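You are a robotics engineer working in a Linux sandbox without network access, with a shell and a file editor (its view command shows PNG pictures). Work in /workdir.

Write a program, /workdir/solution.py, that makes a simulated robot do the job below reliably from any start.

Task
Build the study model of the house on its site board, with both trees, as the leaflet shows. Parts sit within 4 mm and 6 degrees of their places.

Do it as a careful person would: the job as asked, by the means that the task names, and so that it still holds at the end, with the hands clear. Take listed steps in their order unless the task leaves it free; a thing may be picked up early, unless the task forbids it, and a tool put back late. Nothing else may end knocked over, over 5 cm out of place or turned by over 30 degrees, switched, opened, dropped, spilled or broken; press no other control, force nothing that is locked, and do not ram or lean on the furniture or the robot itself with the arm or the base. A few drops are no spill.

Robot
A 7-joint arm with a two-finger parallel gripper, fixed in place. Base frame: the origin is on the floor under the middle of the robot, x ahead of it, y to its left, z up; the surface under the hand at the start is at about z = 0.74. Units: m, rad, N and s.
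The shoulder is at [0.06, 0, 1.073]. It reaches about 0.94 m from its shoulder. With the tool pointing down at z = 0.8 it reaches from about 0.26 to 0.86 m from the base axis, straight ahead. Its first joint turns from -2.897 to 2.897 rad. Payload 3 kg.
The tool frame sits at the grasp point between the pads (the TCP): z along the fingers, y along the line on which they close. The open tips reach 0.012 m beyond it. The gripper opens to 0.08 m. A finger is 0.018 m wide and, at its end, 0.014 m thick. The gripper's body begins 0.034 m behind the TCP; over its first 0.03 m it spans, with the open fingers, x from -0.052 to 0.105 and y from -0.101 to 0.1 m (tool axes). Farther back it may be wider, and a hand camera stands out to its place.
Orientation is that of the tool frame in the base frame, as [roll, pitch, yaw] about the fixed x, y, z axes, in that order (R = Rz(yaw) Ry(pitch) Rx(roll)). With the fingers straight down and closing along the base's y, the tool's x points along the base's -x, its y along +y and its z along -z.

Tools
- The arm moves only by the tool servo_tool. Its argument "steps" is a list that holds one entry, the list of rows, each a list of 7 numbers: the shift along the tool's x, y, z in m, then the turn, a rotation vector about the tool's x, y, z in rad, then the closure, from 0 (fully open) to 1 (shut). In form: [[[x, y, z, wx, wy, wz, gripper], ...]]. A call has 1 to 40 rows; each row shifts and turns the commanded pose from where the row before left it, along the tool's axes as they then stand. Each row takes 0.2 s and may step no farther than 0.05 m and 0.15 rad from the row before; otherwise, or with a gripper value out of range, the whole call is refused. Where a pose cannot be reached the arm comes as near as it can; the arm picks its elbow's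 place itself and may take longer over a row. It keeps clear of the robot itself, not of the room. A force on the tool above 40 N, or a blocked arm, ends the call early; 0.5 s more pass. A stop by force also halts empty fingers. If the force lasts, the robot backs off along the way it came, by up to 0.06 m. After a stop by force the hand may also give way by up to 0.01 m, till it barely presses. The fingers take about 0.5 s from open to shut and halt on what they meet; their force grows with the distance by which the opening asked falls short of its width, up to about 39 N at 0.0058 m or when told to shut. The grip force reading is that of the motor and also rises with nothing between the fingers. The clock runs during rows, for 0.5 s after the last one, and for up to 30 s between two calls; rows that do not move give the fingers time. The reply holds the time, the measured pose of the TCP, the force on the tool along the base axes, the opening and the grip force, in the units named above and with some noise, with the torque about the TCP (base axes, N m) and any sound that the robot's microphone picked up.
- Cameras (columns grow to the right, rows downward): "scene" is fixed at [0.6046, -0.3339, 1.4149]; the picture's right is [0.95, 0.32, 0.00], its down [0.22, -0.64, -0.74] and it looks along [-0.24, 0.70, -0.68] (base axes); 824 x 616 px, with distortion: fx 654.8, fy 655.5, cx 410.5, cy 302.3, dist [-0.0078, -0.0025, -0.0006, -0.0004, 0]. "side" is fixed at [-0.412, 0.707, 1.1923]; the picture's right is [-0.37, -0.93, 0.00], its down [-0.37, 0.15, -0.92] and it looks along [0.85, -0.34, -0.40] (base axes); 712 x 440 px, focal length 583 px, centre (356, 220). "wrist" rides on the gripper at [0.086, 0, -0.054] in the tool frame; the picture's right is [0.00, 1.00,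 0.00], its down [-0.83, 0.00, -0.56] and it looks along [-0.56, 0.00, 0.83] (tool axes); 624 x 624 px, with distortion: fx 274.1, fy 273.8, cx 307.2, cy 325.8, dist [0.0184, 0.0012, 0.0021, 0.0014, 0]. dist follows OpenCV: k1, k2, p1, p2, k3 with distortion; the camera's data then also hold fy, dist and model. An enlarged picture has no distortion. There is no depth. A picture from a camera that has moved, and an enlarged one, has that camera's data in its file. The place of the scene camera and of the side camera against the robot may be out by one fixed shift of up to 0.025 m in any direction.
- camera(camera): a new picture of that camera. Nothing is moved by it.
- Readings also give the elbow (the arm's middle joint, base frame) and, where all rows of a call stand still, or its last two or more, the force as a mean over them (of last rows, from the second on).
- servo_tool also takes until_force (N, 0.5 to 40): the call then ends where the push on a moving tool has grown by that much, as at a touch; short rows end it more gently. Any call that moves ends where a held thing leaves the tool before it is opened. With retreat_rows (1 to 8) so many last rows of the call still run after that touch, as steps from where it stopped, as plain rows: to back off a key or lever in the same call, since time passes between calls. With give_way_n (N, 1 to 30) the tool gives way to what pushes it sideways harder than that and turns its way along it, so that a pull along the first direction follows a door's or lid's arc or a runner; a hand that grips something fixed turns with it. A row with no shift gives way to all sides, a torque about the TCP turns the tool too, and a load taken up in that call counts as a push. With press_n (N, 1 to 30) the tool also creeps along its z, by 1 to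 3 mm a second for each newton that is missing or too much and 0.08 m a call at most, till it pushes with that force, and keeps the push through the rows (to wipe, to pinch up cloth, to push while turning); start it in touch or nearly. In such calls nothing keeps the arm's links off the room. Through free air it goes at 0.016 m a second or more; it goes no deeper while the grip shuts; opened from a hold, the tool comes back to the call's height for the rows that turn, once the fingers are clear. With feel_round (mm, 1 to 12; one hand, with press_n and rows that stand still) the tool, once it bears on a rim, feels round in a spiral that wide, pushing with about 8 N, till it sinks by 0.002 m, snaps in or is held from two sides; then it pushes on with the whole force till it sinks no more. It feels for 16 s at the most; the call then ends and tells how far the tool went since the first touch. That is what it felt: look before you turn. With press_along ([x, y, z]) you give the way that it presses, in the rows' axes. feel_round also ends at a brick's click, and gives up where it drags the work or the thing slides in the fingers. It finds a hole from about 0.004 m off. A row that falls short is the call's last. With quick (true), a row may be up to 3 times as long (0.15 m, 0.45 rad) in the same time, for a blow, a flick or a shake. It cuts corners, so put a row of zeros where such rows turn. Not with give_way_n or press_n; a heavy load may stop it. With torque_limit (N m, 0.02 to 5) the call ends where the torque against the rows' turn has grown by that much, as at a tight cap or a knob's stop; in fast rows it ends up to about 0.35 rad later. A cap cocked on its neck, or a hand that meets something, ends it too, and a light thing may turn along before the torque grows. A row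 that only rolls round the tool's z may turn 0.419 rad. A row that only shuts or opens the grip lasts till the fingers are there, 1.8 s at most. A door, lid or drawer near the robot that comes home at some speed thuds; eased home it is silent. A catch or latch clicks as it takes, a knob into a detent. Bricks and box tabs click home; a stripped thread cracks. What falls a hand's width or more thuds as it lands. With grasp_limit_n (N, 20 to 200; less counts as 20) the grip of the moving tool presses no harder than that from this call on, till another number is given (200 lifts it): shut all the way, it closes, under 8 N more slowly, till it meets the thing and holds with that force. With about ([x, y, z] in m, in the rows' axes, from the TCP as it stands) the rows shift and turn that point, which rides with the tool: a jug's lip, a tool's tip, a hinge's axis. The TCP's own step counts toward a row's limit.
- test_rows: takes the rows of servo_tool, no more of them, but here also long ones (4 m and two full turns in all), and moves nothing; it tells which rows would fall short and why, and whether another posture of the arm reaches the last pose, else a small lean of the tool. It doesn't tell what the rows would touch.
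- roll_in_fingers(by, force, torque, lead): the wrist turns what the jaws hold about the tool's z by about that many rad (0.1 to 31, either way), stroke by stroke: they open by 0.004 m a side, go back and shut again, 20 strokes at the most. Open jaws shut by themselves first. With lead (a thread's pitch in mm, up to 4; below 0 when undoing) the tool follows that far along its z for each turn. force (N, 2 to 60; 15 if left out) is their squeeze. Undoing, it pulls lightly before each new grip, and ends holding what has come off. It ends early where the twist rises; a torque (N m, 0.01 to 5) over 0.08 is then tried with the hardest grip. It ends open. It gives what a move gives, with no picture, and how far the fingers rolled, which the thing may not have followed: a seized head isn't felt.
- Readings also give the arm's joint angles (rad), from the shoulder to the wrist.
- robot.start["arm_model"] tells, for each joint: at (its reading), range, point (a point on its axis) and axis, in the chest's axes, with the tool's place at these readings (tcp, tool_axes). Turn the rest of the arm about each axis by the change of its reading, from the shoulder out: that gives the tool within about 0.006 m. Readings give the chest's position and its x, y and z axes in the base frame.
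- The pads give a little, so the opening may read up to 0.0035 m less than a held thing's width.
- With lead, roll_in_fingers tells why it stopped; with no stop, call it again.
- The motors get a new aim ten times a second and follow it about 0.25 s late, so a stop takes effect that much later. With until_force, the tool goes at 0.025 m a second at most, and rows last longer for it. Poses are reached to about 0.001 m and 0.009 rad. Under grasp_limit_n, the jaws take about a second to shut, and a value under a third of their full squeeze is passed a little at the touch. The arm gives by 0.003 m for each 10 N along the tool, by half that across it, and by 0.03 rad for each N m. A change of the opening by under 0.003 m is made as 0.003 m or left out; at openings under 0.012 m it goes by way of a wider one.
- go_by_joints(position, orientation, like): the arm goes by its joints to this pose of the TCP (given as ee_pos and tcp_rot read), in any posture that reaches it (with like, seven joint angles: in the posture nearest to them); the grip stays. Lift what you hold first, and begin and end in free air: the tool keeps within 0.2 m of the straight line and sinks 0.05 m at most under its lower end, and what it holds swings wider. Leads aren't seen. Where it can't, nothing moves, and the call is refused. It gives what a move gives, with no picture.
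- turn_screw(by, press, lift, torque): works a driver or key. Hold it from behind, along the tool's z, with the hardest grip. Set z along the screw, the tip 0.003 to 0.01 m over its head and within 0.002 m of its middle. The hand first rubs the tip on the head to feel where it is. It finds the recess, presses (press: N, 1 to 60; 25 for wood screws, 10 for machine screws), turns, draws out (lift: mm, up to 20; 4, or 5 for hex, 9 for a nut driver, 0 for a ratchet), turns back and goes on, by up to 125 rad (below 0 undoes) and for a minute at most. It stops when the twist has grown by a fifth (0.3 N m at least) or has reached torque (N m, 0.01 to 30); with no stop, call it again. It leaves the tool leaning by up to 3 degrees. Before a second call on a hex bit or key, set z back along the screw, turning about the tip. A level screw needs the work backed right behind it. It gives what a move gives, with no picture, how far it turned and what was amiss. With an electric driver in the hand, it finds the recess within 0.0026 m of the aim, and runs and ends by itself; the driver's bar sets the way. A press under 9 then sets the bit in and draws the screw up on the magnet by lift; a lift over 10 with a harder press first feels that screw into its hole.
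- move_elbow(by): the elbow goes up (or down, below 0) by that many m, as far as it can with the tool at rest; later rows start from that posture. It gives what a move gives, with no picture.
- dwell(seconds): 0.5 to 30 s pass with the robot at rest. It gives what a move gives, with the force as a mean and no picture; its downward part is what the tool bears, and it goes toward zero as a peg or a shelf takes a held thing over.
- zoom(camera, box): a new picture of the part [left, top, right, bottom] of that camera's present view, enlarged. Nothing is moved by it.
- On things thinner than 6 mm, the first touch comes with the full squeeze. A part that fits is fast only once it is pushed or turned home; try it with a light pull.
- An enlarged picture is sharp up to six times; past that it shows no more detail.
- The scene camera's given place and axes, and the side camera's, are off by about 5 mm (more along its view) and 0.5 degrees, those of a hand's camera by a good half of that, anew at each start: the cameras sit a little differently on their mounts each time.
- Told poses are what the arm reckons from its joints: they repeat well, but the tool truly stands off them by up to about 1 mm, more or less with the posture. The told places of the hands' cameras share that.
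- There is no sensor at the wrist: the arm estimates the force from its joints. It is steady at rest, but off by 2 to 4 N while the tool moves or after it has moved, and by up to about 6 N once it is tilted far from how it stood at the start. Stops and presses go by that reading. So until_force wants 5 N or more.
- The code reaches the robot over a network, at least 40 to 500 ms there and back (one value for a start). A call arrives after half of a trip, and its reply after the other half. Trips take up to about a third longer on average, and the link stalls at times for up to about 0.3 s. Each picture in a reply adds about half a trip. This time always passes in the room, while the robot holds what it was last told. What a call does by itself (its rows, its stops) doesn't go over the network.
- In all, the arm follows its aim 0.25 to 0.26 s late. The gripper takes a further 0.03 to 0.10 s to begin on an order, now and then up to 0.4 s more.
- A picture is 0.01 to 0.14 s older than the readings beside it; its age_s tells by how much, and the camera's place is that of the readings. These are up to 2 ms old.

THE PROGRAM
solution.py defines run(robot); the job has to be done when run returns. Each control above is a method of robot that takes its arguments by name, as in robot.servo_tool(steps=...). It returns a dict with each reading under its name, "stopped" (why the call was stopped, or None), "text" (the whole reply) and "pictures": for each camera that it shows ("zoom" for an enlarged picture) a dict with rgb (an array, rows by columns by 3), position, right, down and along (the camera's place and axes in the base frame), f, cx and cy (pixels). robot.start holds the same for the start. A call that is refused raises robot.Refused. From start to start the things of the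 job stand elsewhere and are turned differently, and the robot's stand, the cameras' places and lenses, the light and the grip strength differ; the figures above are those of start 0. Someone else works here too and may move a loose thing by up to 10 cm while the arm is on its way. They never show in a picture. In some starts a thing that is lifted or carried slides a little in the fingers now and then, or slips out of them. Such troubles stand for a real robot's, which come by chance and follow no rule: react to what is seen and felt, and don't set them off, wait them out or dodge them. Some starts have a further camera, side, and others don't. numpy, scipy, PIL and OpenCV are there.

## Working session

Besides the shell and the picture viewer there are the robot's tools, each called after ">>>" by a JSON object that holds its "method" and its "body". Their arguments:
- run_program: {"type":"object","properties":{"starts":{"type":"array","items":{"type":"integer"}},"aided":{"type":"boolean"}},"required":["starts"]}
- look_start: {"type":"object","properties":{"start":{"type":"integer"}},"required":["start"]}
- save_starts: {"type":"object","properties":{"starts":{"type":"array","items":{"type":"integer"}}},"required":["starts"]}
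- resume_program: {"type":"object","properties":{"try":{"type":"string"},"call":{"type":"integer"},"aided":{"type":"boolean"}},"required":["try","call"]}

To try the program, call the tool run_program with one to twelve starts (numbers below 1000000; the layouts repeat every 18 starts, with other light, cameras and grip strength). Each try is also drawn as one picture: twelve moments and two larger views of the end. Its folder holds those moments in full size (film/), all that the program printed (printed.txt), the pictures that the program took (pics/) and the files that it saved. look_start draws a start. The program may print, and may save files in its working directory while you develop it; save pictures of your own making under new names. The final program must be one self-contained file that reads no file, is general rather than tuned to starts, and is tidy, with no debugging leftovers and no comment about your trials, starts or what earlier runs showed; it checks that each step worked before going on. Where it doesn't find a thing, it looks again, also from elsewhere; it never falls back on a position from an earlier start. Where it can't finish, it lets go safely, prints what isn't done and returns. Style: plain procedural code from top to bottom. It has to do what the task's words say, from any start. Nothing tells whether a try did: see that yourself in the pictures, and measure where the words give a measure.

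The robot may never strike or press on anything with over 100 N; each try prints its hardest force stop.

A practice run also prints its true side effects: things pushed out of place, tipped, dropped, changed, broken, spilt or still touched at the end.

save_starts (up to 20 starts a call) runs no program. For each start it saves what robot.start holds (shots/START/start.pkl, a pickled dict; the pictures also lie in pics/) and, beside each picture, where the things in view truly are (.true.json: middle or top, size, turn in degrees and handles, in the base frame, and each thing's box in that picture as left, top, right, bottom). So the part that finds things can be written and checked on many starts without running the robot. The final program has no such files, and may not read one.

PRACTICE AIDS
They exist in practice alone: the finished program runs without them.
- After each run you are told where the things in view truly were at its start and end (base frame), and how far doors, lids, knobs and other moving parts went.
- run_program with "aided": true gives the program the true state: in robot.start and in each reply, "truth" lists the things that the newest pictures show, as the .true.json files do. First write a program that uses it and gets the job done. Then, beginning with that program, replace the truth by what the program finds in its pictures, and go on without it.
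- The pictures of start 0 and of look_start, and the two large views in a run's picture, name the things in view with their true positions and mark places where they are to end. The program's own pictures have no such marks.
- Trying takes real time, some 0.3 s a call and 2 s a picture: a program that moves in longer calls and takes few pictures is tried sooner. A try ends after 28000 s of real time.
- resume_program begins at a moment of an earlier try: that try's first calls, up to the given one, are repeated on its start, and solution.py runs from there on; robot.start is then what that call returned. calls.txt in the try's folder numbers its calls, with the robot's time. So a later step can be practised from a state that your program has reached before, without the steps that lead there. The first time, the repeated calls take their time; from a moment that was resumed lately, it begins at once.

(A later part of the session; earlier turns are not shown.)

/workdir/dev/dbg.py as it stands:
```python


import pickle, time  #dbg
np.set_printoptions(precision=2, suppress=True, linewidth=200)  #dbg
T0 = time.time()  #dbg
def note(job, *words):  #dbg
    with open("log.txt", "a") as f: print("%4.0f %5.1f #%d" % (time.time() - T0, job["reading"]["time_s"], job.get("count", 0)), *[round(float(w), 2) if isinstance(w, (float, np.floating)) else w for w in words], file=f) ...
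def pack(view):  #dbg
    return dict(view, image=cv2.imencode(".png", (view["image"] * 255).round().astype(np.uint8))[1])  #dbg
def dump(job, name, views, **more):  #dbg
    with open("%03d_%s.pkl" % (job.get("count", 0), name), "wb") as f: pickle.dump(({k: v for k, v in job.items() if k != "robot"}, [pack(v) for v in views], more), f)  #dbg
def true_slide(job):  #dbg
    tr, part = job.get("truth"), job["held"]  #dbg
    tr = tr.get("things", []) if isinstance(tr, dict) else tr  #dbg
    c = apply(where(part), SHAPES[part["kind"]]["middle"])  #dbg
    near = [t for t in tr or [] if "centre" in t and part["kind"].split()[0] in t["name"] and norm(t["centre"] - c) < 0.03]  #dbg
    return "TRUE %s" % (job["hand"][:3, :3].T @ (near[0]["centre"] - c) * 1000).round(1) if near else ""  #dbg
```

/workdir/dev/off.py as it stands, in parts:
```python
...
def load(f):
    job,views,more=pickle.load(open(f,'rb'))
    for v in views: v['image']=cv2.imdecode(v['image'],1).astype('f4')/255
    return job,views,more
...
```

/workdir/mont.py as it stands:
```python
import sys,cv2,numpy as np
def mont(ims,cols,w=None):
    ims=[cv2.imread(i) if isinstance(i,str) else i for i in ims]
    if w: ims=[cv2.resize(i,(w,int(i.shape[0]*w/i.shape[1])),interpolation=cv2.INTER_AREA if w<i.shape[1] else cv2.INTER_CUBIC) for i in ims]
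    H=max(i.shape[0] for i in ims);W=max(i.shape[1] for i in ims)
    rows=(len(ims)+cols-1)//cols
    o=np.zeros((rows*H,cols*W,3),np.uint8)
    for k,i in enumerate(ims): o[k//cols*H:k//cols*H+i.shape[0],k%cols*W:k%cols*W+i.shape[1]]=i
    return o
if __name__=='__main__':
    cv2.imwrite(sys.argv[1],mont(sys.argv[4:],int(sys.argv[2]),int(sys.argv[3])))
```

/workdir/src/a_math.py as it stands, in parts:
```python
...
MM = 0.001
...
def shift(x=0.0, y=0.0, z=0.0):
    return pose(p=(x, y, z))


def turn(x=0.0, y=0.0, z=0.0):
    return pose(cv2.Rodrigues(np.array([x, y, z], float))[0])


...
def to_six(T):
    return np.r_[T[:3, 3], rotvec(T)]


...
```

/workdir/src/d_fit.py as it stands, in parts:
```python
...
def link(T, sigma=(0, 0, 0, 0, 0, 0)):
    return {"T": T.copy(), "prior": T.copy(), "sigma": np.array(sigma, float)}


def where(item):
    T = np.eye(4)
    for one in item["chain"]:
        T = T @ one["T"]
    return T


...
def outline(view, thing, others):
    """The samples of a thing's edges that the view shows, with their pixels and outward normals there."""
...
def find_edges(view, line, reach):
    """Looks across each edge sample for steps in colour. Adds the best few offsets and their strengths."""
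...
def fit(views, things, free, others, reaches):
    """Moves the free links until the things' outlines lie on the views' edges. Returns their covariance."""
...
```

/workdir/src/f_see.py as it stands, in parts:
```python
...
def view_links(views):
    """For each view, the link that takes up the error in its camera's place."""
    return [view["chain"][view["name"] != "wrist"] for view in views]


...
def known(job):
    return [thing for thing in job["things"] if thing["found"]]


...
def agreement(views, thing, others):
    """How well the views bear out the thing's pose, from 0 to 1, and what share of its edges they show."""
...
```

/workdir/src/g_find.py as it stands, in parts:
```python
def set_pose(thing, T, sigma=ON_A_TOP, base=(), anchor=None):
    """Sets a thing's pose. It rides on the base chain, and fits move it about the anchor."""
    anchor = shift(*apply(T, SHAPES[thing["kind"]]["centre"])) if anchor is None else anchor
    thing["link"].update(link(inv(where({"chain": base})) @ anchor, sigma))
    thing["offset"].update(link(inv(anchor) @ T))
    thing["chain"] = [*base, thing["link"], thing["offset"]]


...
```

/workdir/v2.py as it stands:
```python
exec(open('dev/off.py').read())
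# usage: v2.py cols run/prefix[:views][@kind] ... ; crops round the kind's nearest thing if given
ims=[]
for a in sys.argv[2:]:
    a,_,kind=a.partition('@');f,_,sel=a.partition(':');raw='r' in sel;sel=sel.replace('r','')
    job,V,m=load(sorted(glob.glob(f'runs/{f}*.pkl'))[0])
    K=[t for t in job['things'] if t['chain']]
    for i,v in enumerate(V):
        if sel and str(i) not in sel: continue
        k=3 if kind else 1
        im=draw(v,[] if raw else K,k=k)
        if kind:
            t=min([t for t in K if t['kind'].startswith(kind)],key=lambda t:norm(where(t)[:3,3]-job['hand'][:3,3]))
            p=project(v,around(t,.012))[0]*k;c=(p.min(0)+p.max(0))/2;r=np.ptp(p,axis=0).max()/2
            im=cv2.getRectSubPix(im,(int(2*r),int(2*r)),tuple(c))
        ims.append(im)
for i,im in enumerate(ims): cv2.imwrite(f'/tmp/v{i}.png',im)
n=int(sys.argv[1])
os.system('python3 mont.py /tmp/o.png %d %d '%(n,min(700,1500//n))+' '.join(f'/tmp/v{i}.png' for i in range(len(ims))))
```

View /tmp/o.png

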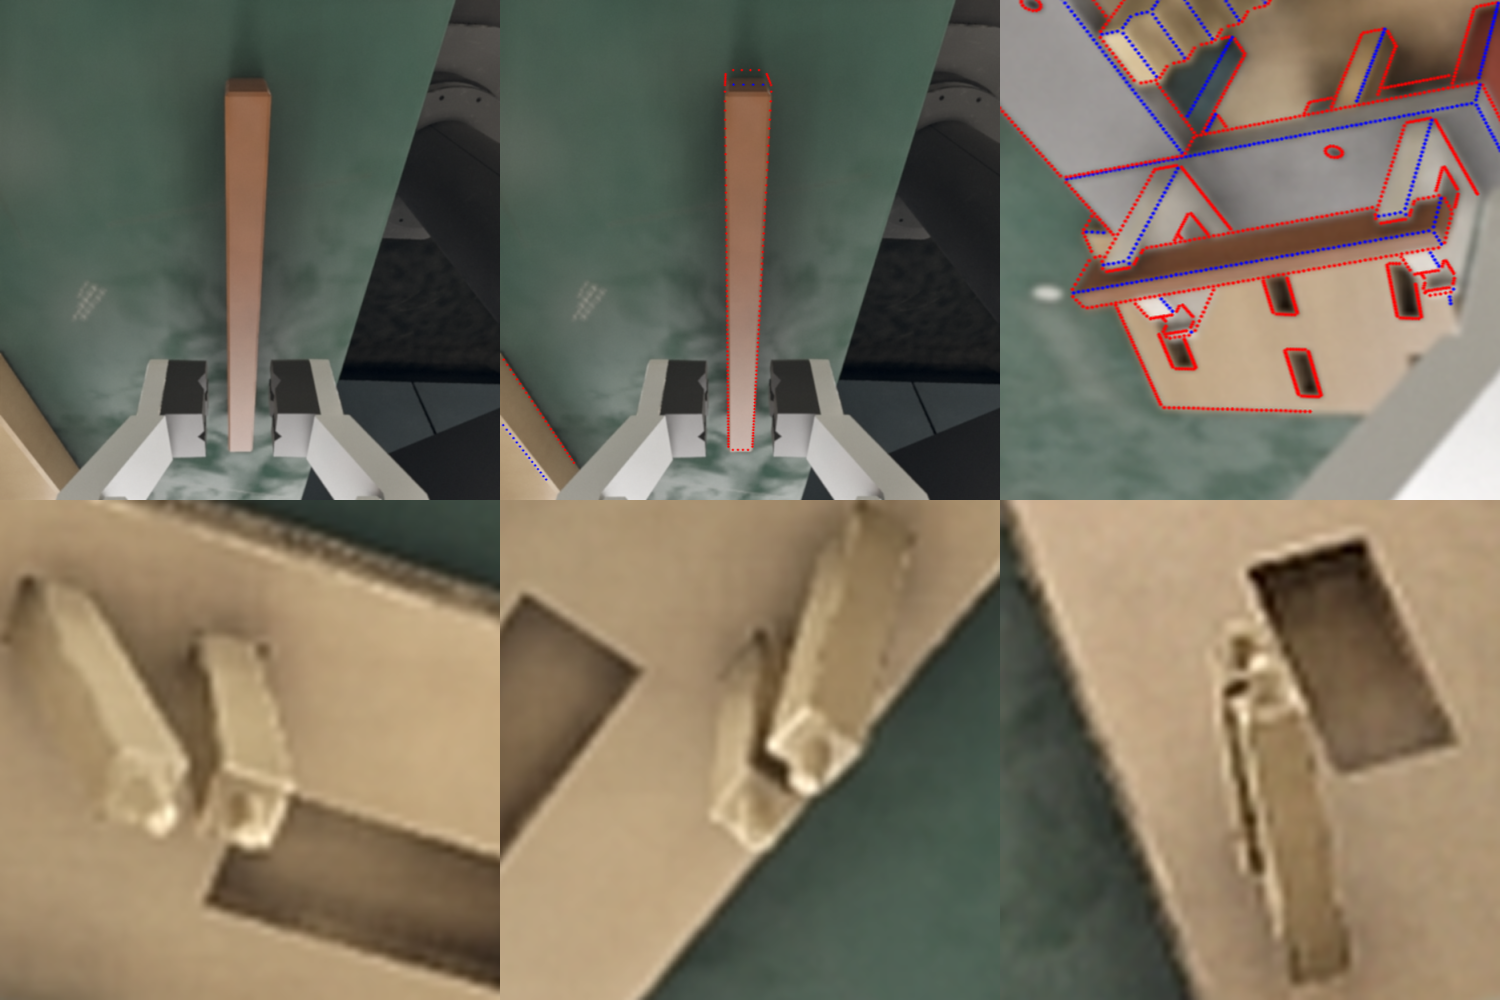

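```bash
cd /workdir && cat > lg <<'EOF'
#!/bin/bash
sed -E 's/(grip|fit [a-z ]+ (\[[^]]*\])?) \[([0-9. ]{14})[^]]+\]/\1 [\3..]/; s/([0-9]\.[0-9])[0-9]([] ])/&/g' runs/$1/log.txt | tr -s ' ' | sed -E 's/\[ /[/g; s/^ ?[0-9]+ [0-9.]+ #/#/'
EOF
for s in 2 4 10; do echo "-- $s"; ./lg 023_start$s | grep -E "grip|SLID|=== " | grep -B1 -A1 SLID | grep -v SLID | grep -v '^--' | cut -c1-170; done; echo "-- 16"; ./lg 023_start16 | grep -E "grip|SLID|=== " | grep -B1 -A1 SLID | grep -v SLID | grep -v '^--' | cut -c1-170 | head -8; ./lg 023_start10 | grep -E "===|BLOCK|gauge" | grep -B1 BLOCK | cut -c1-200
```

```text
-- 2
#72 grip [0.89 0.89 0.96] [0.89 0.95] [0.77 0.04 0.06 -0.6 1.92 0.61] best [-2.62 1.9 42.09] TRUE [0.5 0. -0.2]
#75 grip [0.95 0.89 0.47..] [0.95 0.93] [0.66 0.04 -0.18 -0.34 2.75 -4.21] best [0.35 -0.37 15.17] TRUE [0.8 0.1 -0.4]
#77 grip [0.74 0.91 0.96] [0.74 0.95] [0.41 0.04 -0.43 -1.35 15.34 -6.19] best [-2.56 1.88 40.82] TRUE [1.4 0.2 0.2]
#80 grip [0.95 0.97 0.25..] [0.95 0.94] [0.49 0.05 -0.28 -0.72 11.79 -9.03] best [1.2 -0.28 -1.77] TRUE [-0.6 -0.1 0.2]
#109 grip [0.77 0.87 0.88] [0.77 0.9 ] [0.45 0.02 -0.08 1.93 0.71 -2.2 ] best [0.67 -0.16 14.7 ] TRUE [1.2 0.4 0. ]
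#112 grip [0.87 0.89 0.51..] [0.87 0.93] [0.58 0.03 -0.14 1.56 1.34 -6.57] best [0.03 0.58 54.29] TRUE [1.4 0.7 -0.4]
-- 4
#49 grip [0.76 0.89 0.89] [0.76 0.76] [-0.84 0.05 -0.08 0.77 -0.7 -2.13] best [-0.57 0.65 -18. ] TRUE [-1. 0.1 1.3]
#51 grip [0.97 0.99 0.37..] [0.97 0.94] [-0.9 -0.02 0. -2.34 0.01 -4.65] best [-1.39 1.03 -0.02] TRUE [-0.8 -0.4 1.6]
#80 grip [0.8 0.9 0.91] [0.8 0.91] [-0.47 0.04 -0.11 2.8 0.1 0.31] best [-1. 0.2 -32.69] TRUE [-1. 0.3 -0.1]
#82 grip [0.84 0.98 0.31..] [0.84 0.85] [-0.54 0.04 -0.07 2.3 -0.99 -0.23] best [-0.08 -0.4 -42.74] TRUE [-0.8 0.1 -0.8]
#96 grip [0.49 0.58 0.59] [0.78 0.44] [0.03 0.09 0.02 3.61 -0.05 -2.06] best [-0.25 0. -34.62] TRUE [-1.8 -0.2 0.2]
#98 grip [0.84 0.98 0.27..] [0.84 0.75] [0.04 0.03 0.26 4.7 -0.9 0.51] best [-0.21 0.49 -42.55] TRUE [-1.3 0.5 -0.4]
-- 10
#113 grip [0.67 0.74 0.75] [0.67 0.78] [-0.1 -0.1 -0.21 2.09 0.71 -1.6 ] best [0.16 -0.41 20.07] TRUE [0.7 -0.4 0. ]
#115 grip [0.95 0.97 0.53..] [0.95 0.9 ] [0.45 -0.19 -0.03 -0.4 0.36 -8.46] best [1.28 -0.51 1.62] TRUE [0.3 0.8 -0.2]
-- 16
#77 grip [0.78 0.93 0.95] [0.78 0.97] [0.49 -0.28 0.47 -4.18 -0.51 0.16] best [0.79 0.6 12.75] TRUE [1. 0.6 -0.8]
#80 grip [0.97 0.97 0.61..] [0.97 0.95] [1.36 -0.36 0.17 1.28 1.92 -6.08] best [1.51 0.1 6.45] TRUE [0.6 -0.2 -0.1]
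#123 grip [0.7 0.79 0.93] [0.7 0.83] [-0.1 -0.37 -0.3 -2.94 0.87 -0.41] best [-3.09 1.8 49. ] TRUE [0.9 -0.4 -0.4]
#126 grip [0.98 0.98 0.56..] [0.98 0.89] [0.8 -0.36 -0.16 -4.4 2.24 -4.06] best [-0. 0.11 16.53] TRUE [0.1 -0.1 0.2]
#266 grip [0.34 0.34 0.41] [0.91 0.26] [-0.02 -0.27 0.11 -1.04 1.28 -2.29] best [-0.26 1.97 30.76] TRUE [0. 0.5 0. ]
#269 grip [0.83 0.83 0.3 ..] [0.83 0.7 ] [0.16 -0.3 0.03 -3.59 1.21 -1.78] best [-0.54 3.83 2.27] TRUE [-0.4 0.5 -0.7]
#343 grip [0.32 0.32 0.4 ] [0.93 0.24] [0.29 -0.27 0.1 -0.96 1.2 -3.3 ] best [0.12 1.87 30.7 ] TRUE [0.2 -0.3 0.1]
#346 grip [0.82 0.8 0.32..] [0.85 0.68] [0.48 -0.28 0.03 -0.63 1.86 -2.88] best [-0.2 3.78 2.11] TRUE [0.1 0.3 0.1]
#81 gauge [-0.22 0.15 14.43 -3.26 0.82 1.74] board [-0.03 0. 0.02] [0.94 0.88 0.98 0.91]
#81 BLOCKED 14.43 left 9.64 2.1:-0.2,-0.1,1.4 F-0 4.1:0.1,-0.1,4.0 F-0 6.2:0.2,-0.2,4.8 F2 8.2:0.2,-0.3,4.8 F6
--
#92 gauge [-0.28 -0.24 14.6 -3.2 1.92 -2.72] board [0.02 -0.07 -0.06] [0.83 0.93 0.99 0.91]
#92 BLOCKED 14.6 left 9.61 2.1:0.4,-0.0,2.5 F-1 4.1:0.2,-0.2,4.0 F-2 6.2:0.1,0.1,5.0 F1 8.3:-0.0,-0.0,5.0 F5
--
#98 gauge [-0.67 -0.14 14.98 -2.59 -0.91 -7.11] board [0.03 0.01 -0.1 ] [0.82 0.92 0.99 0.91]
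#98 BLOCKED 14.98 left 9.85 2.1:0.2,-0.0,2.6 F-1 4.2:0.2,0.1,4.9 F-1 6.4:0.1,-0.0,5.0 F3 8.5:-0.1,-0.2,5.1 F7
--
#120 gauge [0.04 0.04 14.91 2.19 -1.75 -4.99] board [0.1 -0.05 -0.02] [0.71 0.97 0.97 0.99]
#120 BLOCKED 14.91 left 10.31 2.1:-0.1,-0.2,2.1 F0 4.2:-0.5,-0.6,4.6 F1
```

```bash
cd /workdir && python3 v2.py 3 023_start4/082_inspect:0@column 023_start4/082_inspect:1@column 023_start2/112_inspect:0@column 023_start2/112_inspect:1@column 023_start2/112_inspect:2@column 023_start16/080_inspect:0r@column
```

```text
(no output)
```

View /tmp/o.png

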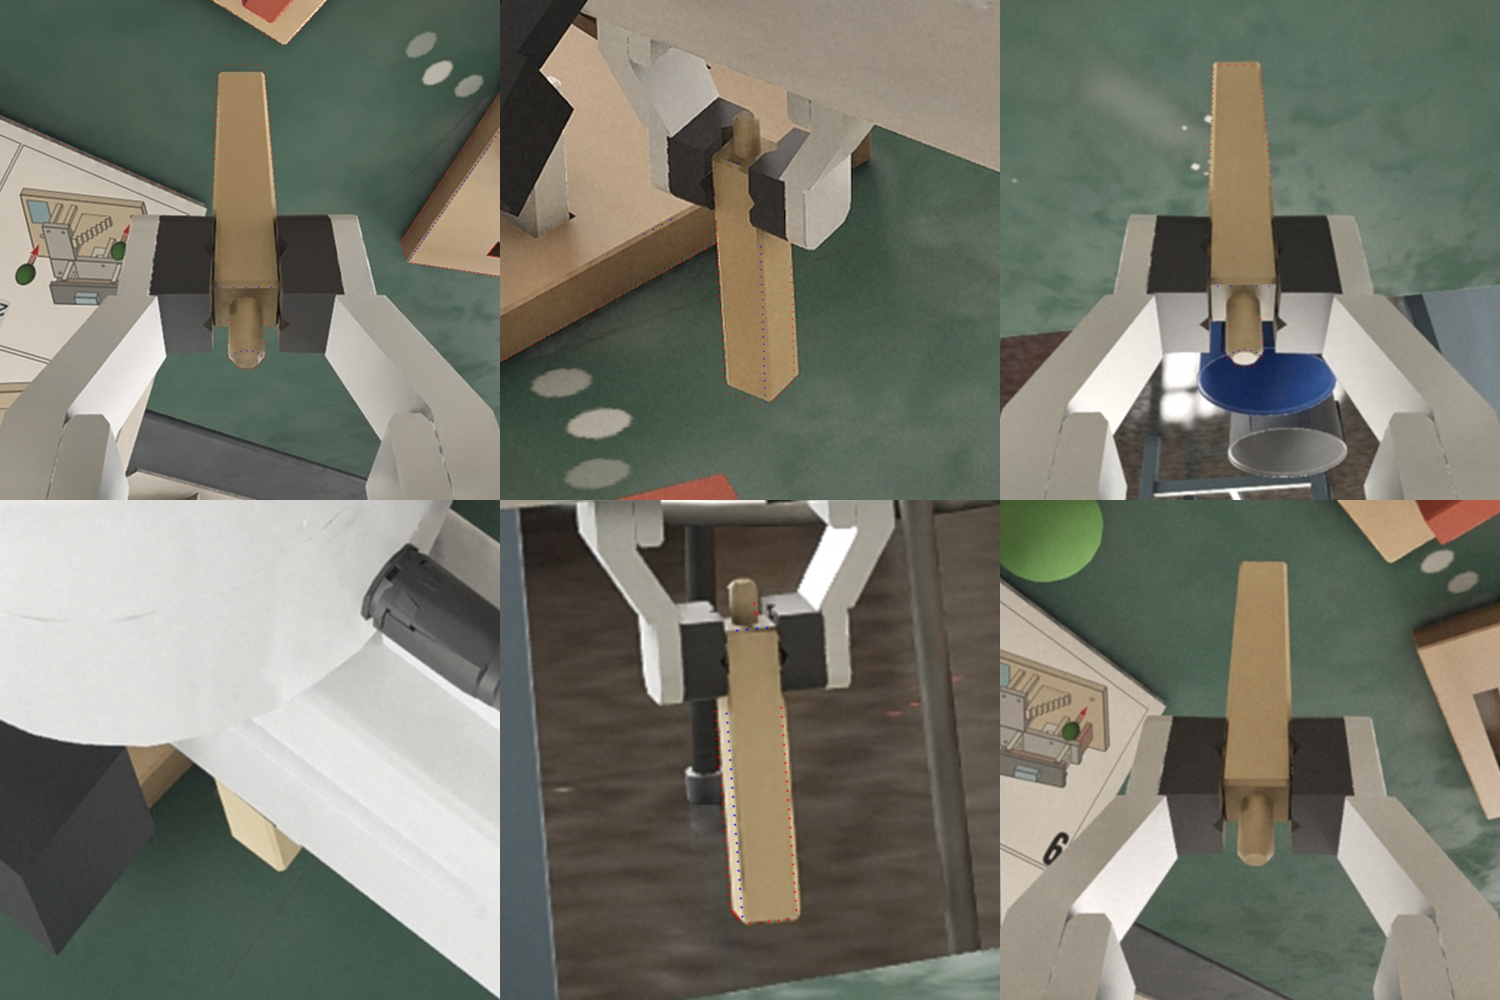

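```bash
cd /workdir && python3 - <<'EOF'
import json,glob,collections
c=collections.Counter()
for f in glob.glob('shots/*/pics/*scene.true.json'):
    for t in json.load(open(f))['things']: c[t['name'],t['tilt']]+=1
print({k:v for k,v in c.items() if k[1]})
EOF
cat > t15.py <<'EOF'
exec(open('dev/off.py').read())
import collections
def residuals(kind,files,verbose=True):
    R=collections.defaultdict(list);out=[]
    for f in files:
        job,V,m=load(f);part=job['held']
        if part['kind']!=kind: continue
        K=known(job);pads=job['hand_link']['T']@shift(z=.0055);cams=view_links(V[1:]);best=[]
        for sw in (0,.05,-.05):
            for one in cams: one.update(link(np.eye(4),(2*MM,2*MM,0,0,0,0)))
            set_pose(part,pads@turn(y=sw)@shift(z=-.0055)@part['in hand'],(.001,.0005,.0004,.02,.1,.02),[job['hand_link']],pads);fit(V,[part],[part['link']]+cams,K,(3,2,1.2,1))
            best.append((agreement(V,part,K)[0],part['link']['T'],part['offset']['T'],[c['T'] for c in cams]))
        s,part['link']['T'],part['offset']['T'],cs=max(best,key=lambda r:r[0])
        for c,T in zip(cams,cs): c['T']=T
        out.append(s)
        if verbose: print(f[5:24],'%.2f'%s,to_six(inv(job['hand_link']['T'])@where(part)@part['nominal'])*1000)
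        for v in V:
            l=outline(v,part,K)
            if not len(l['local']): continue
            find_edges(v,l,1.2*MM);r=l['offsets'][:,0]/l['scale']*1000
            for p,x,c in zip(l['local']*1000,r,l['crease']):
                key=('ring' if p[2]>70.3 else 'peg' if p[2]>64.5 else 'top' if p[2]>62.9 else 'foot' if p[2]<1 else 'long')+('C' if c else '')
                R[v['name'][:2],key].append(x)
    print('%.3f'%np.mean(out),{' '.join(k):'%.2f'%np.median(v) for k,v in sorted(R.items())})
F=sorted(glob.glob('runs/023_start[24]/*inspect.pkl')+glob.glob('runs/023_start1[06]/[01]*inspect.pkl'))
residuals('column',F)
EOF
python3 t15.py | tr -s ' '
```

```text
{}
023_start10/083_ins 0.97 [ 0.22 -0.2 -0.03 0.74 3.24 -7.71]
023_start10/115_ins 0.97 [ 0.76 -0.21 -0.1 -2.18 4.3 -9.17]
023_start10/122_ins 0.98 [ 1.24 -0.23 -0.49 -3.39 1.23 -18.25]
023_start10/147_ins 0.98 [-0.25 -0.19 -0.18 -1.37 3.87 -6.61]
023_start16/080_ins 0.94 [ 0.71 -0.39 0.05 0.61 21.14 -5.53]
023_start16/126_ins 0.98 [ 0.19 -0.4 0.02 -5.42 13.77 -4.78]
023_start2/075_insp 0.92 [-0.02 0.01 -0.12 -1.39 18.66 -4.29]
023_start2/080_insp 0.97 [ 1.12 0.03 -0.27 -1.08 -1.06 -10.07]
023_start2/112_insp 0.91 [ 0.37 -0. -0.07 0.81 19.92 -8.29]
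023_start4/082_insp 0.98 [ -0.36 0.05 -0.2 1.27 -40.42 -3.96]
023_start4/098_insp 0.97 [ 0.22 0.04 0.04 3.95 -44.28 -1.29]
023_start4/107_insp 0.99 [ -0.1 0.1 0.45 6.91 -55.83 -2.91]
0.962 {'sc foot': '0.00', 'sc long': '0.06', 'sc longC': '0.46', 'sc peg': '0.16', 'sc topC': '0.16', 'si foot': '0.02', 'si long': '0.07', 'si longC': '0.42', 'si peg': '1.08', 'si top': '-0.16', 'si topC': '0.06', 'wr foot': '-0.00', 'wr long': '0.08', 'wr peg': '-0.00', 'wr ring': '-0.11', 'wr ringC': '0.78', 'wr top': '-0.18', 'wr topC': '0.35'}
```

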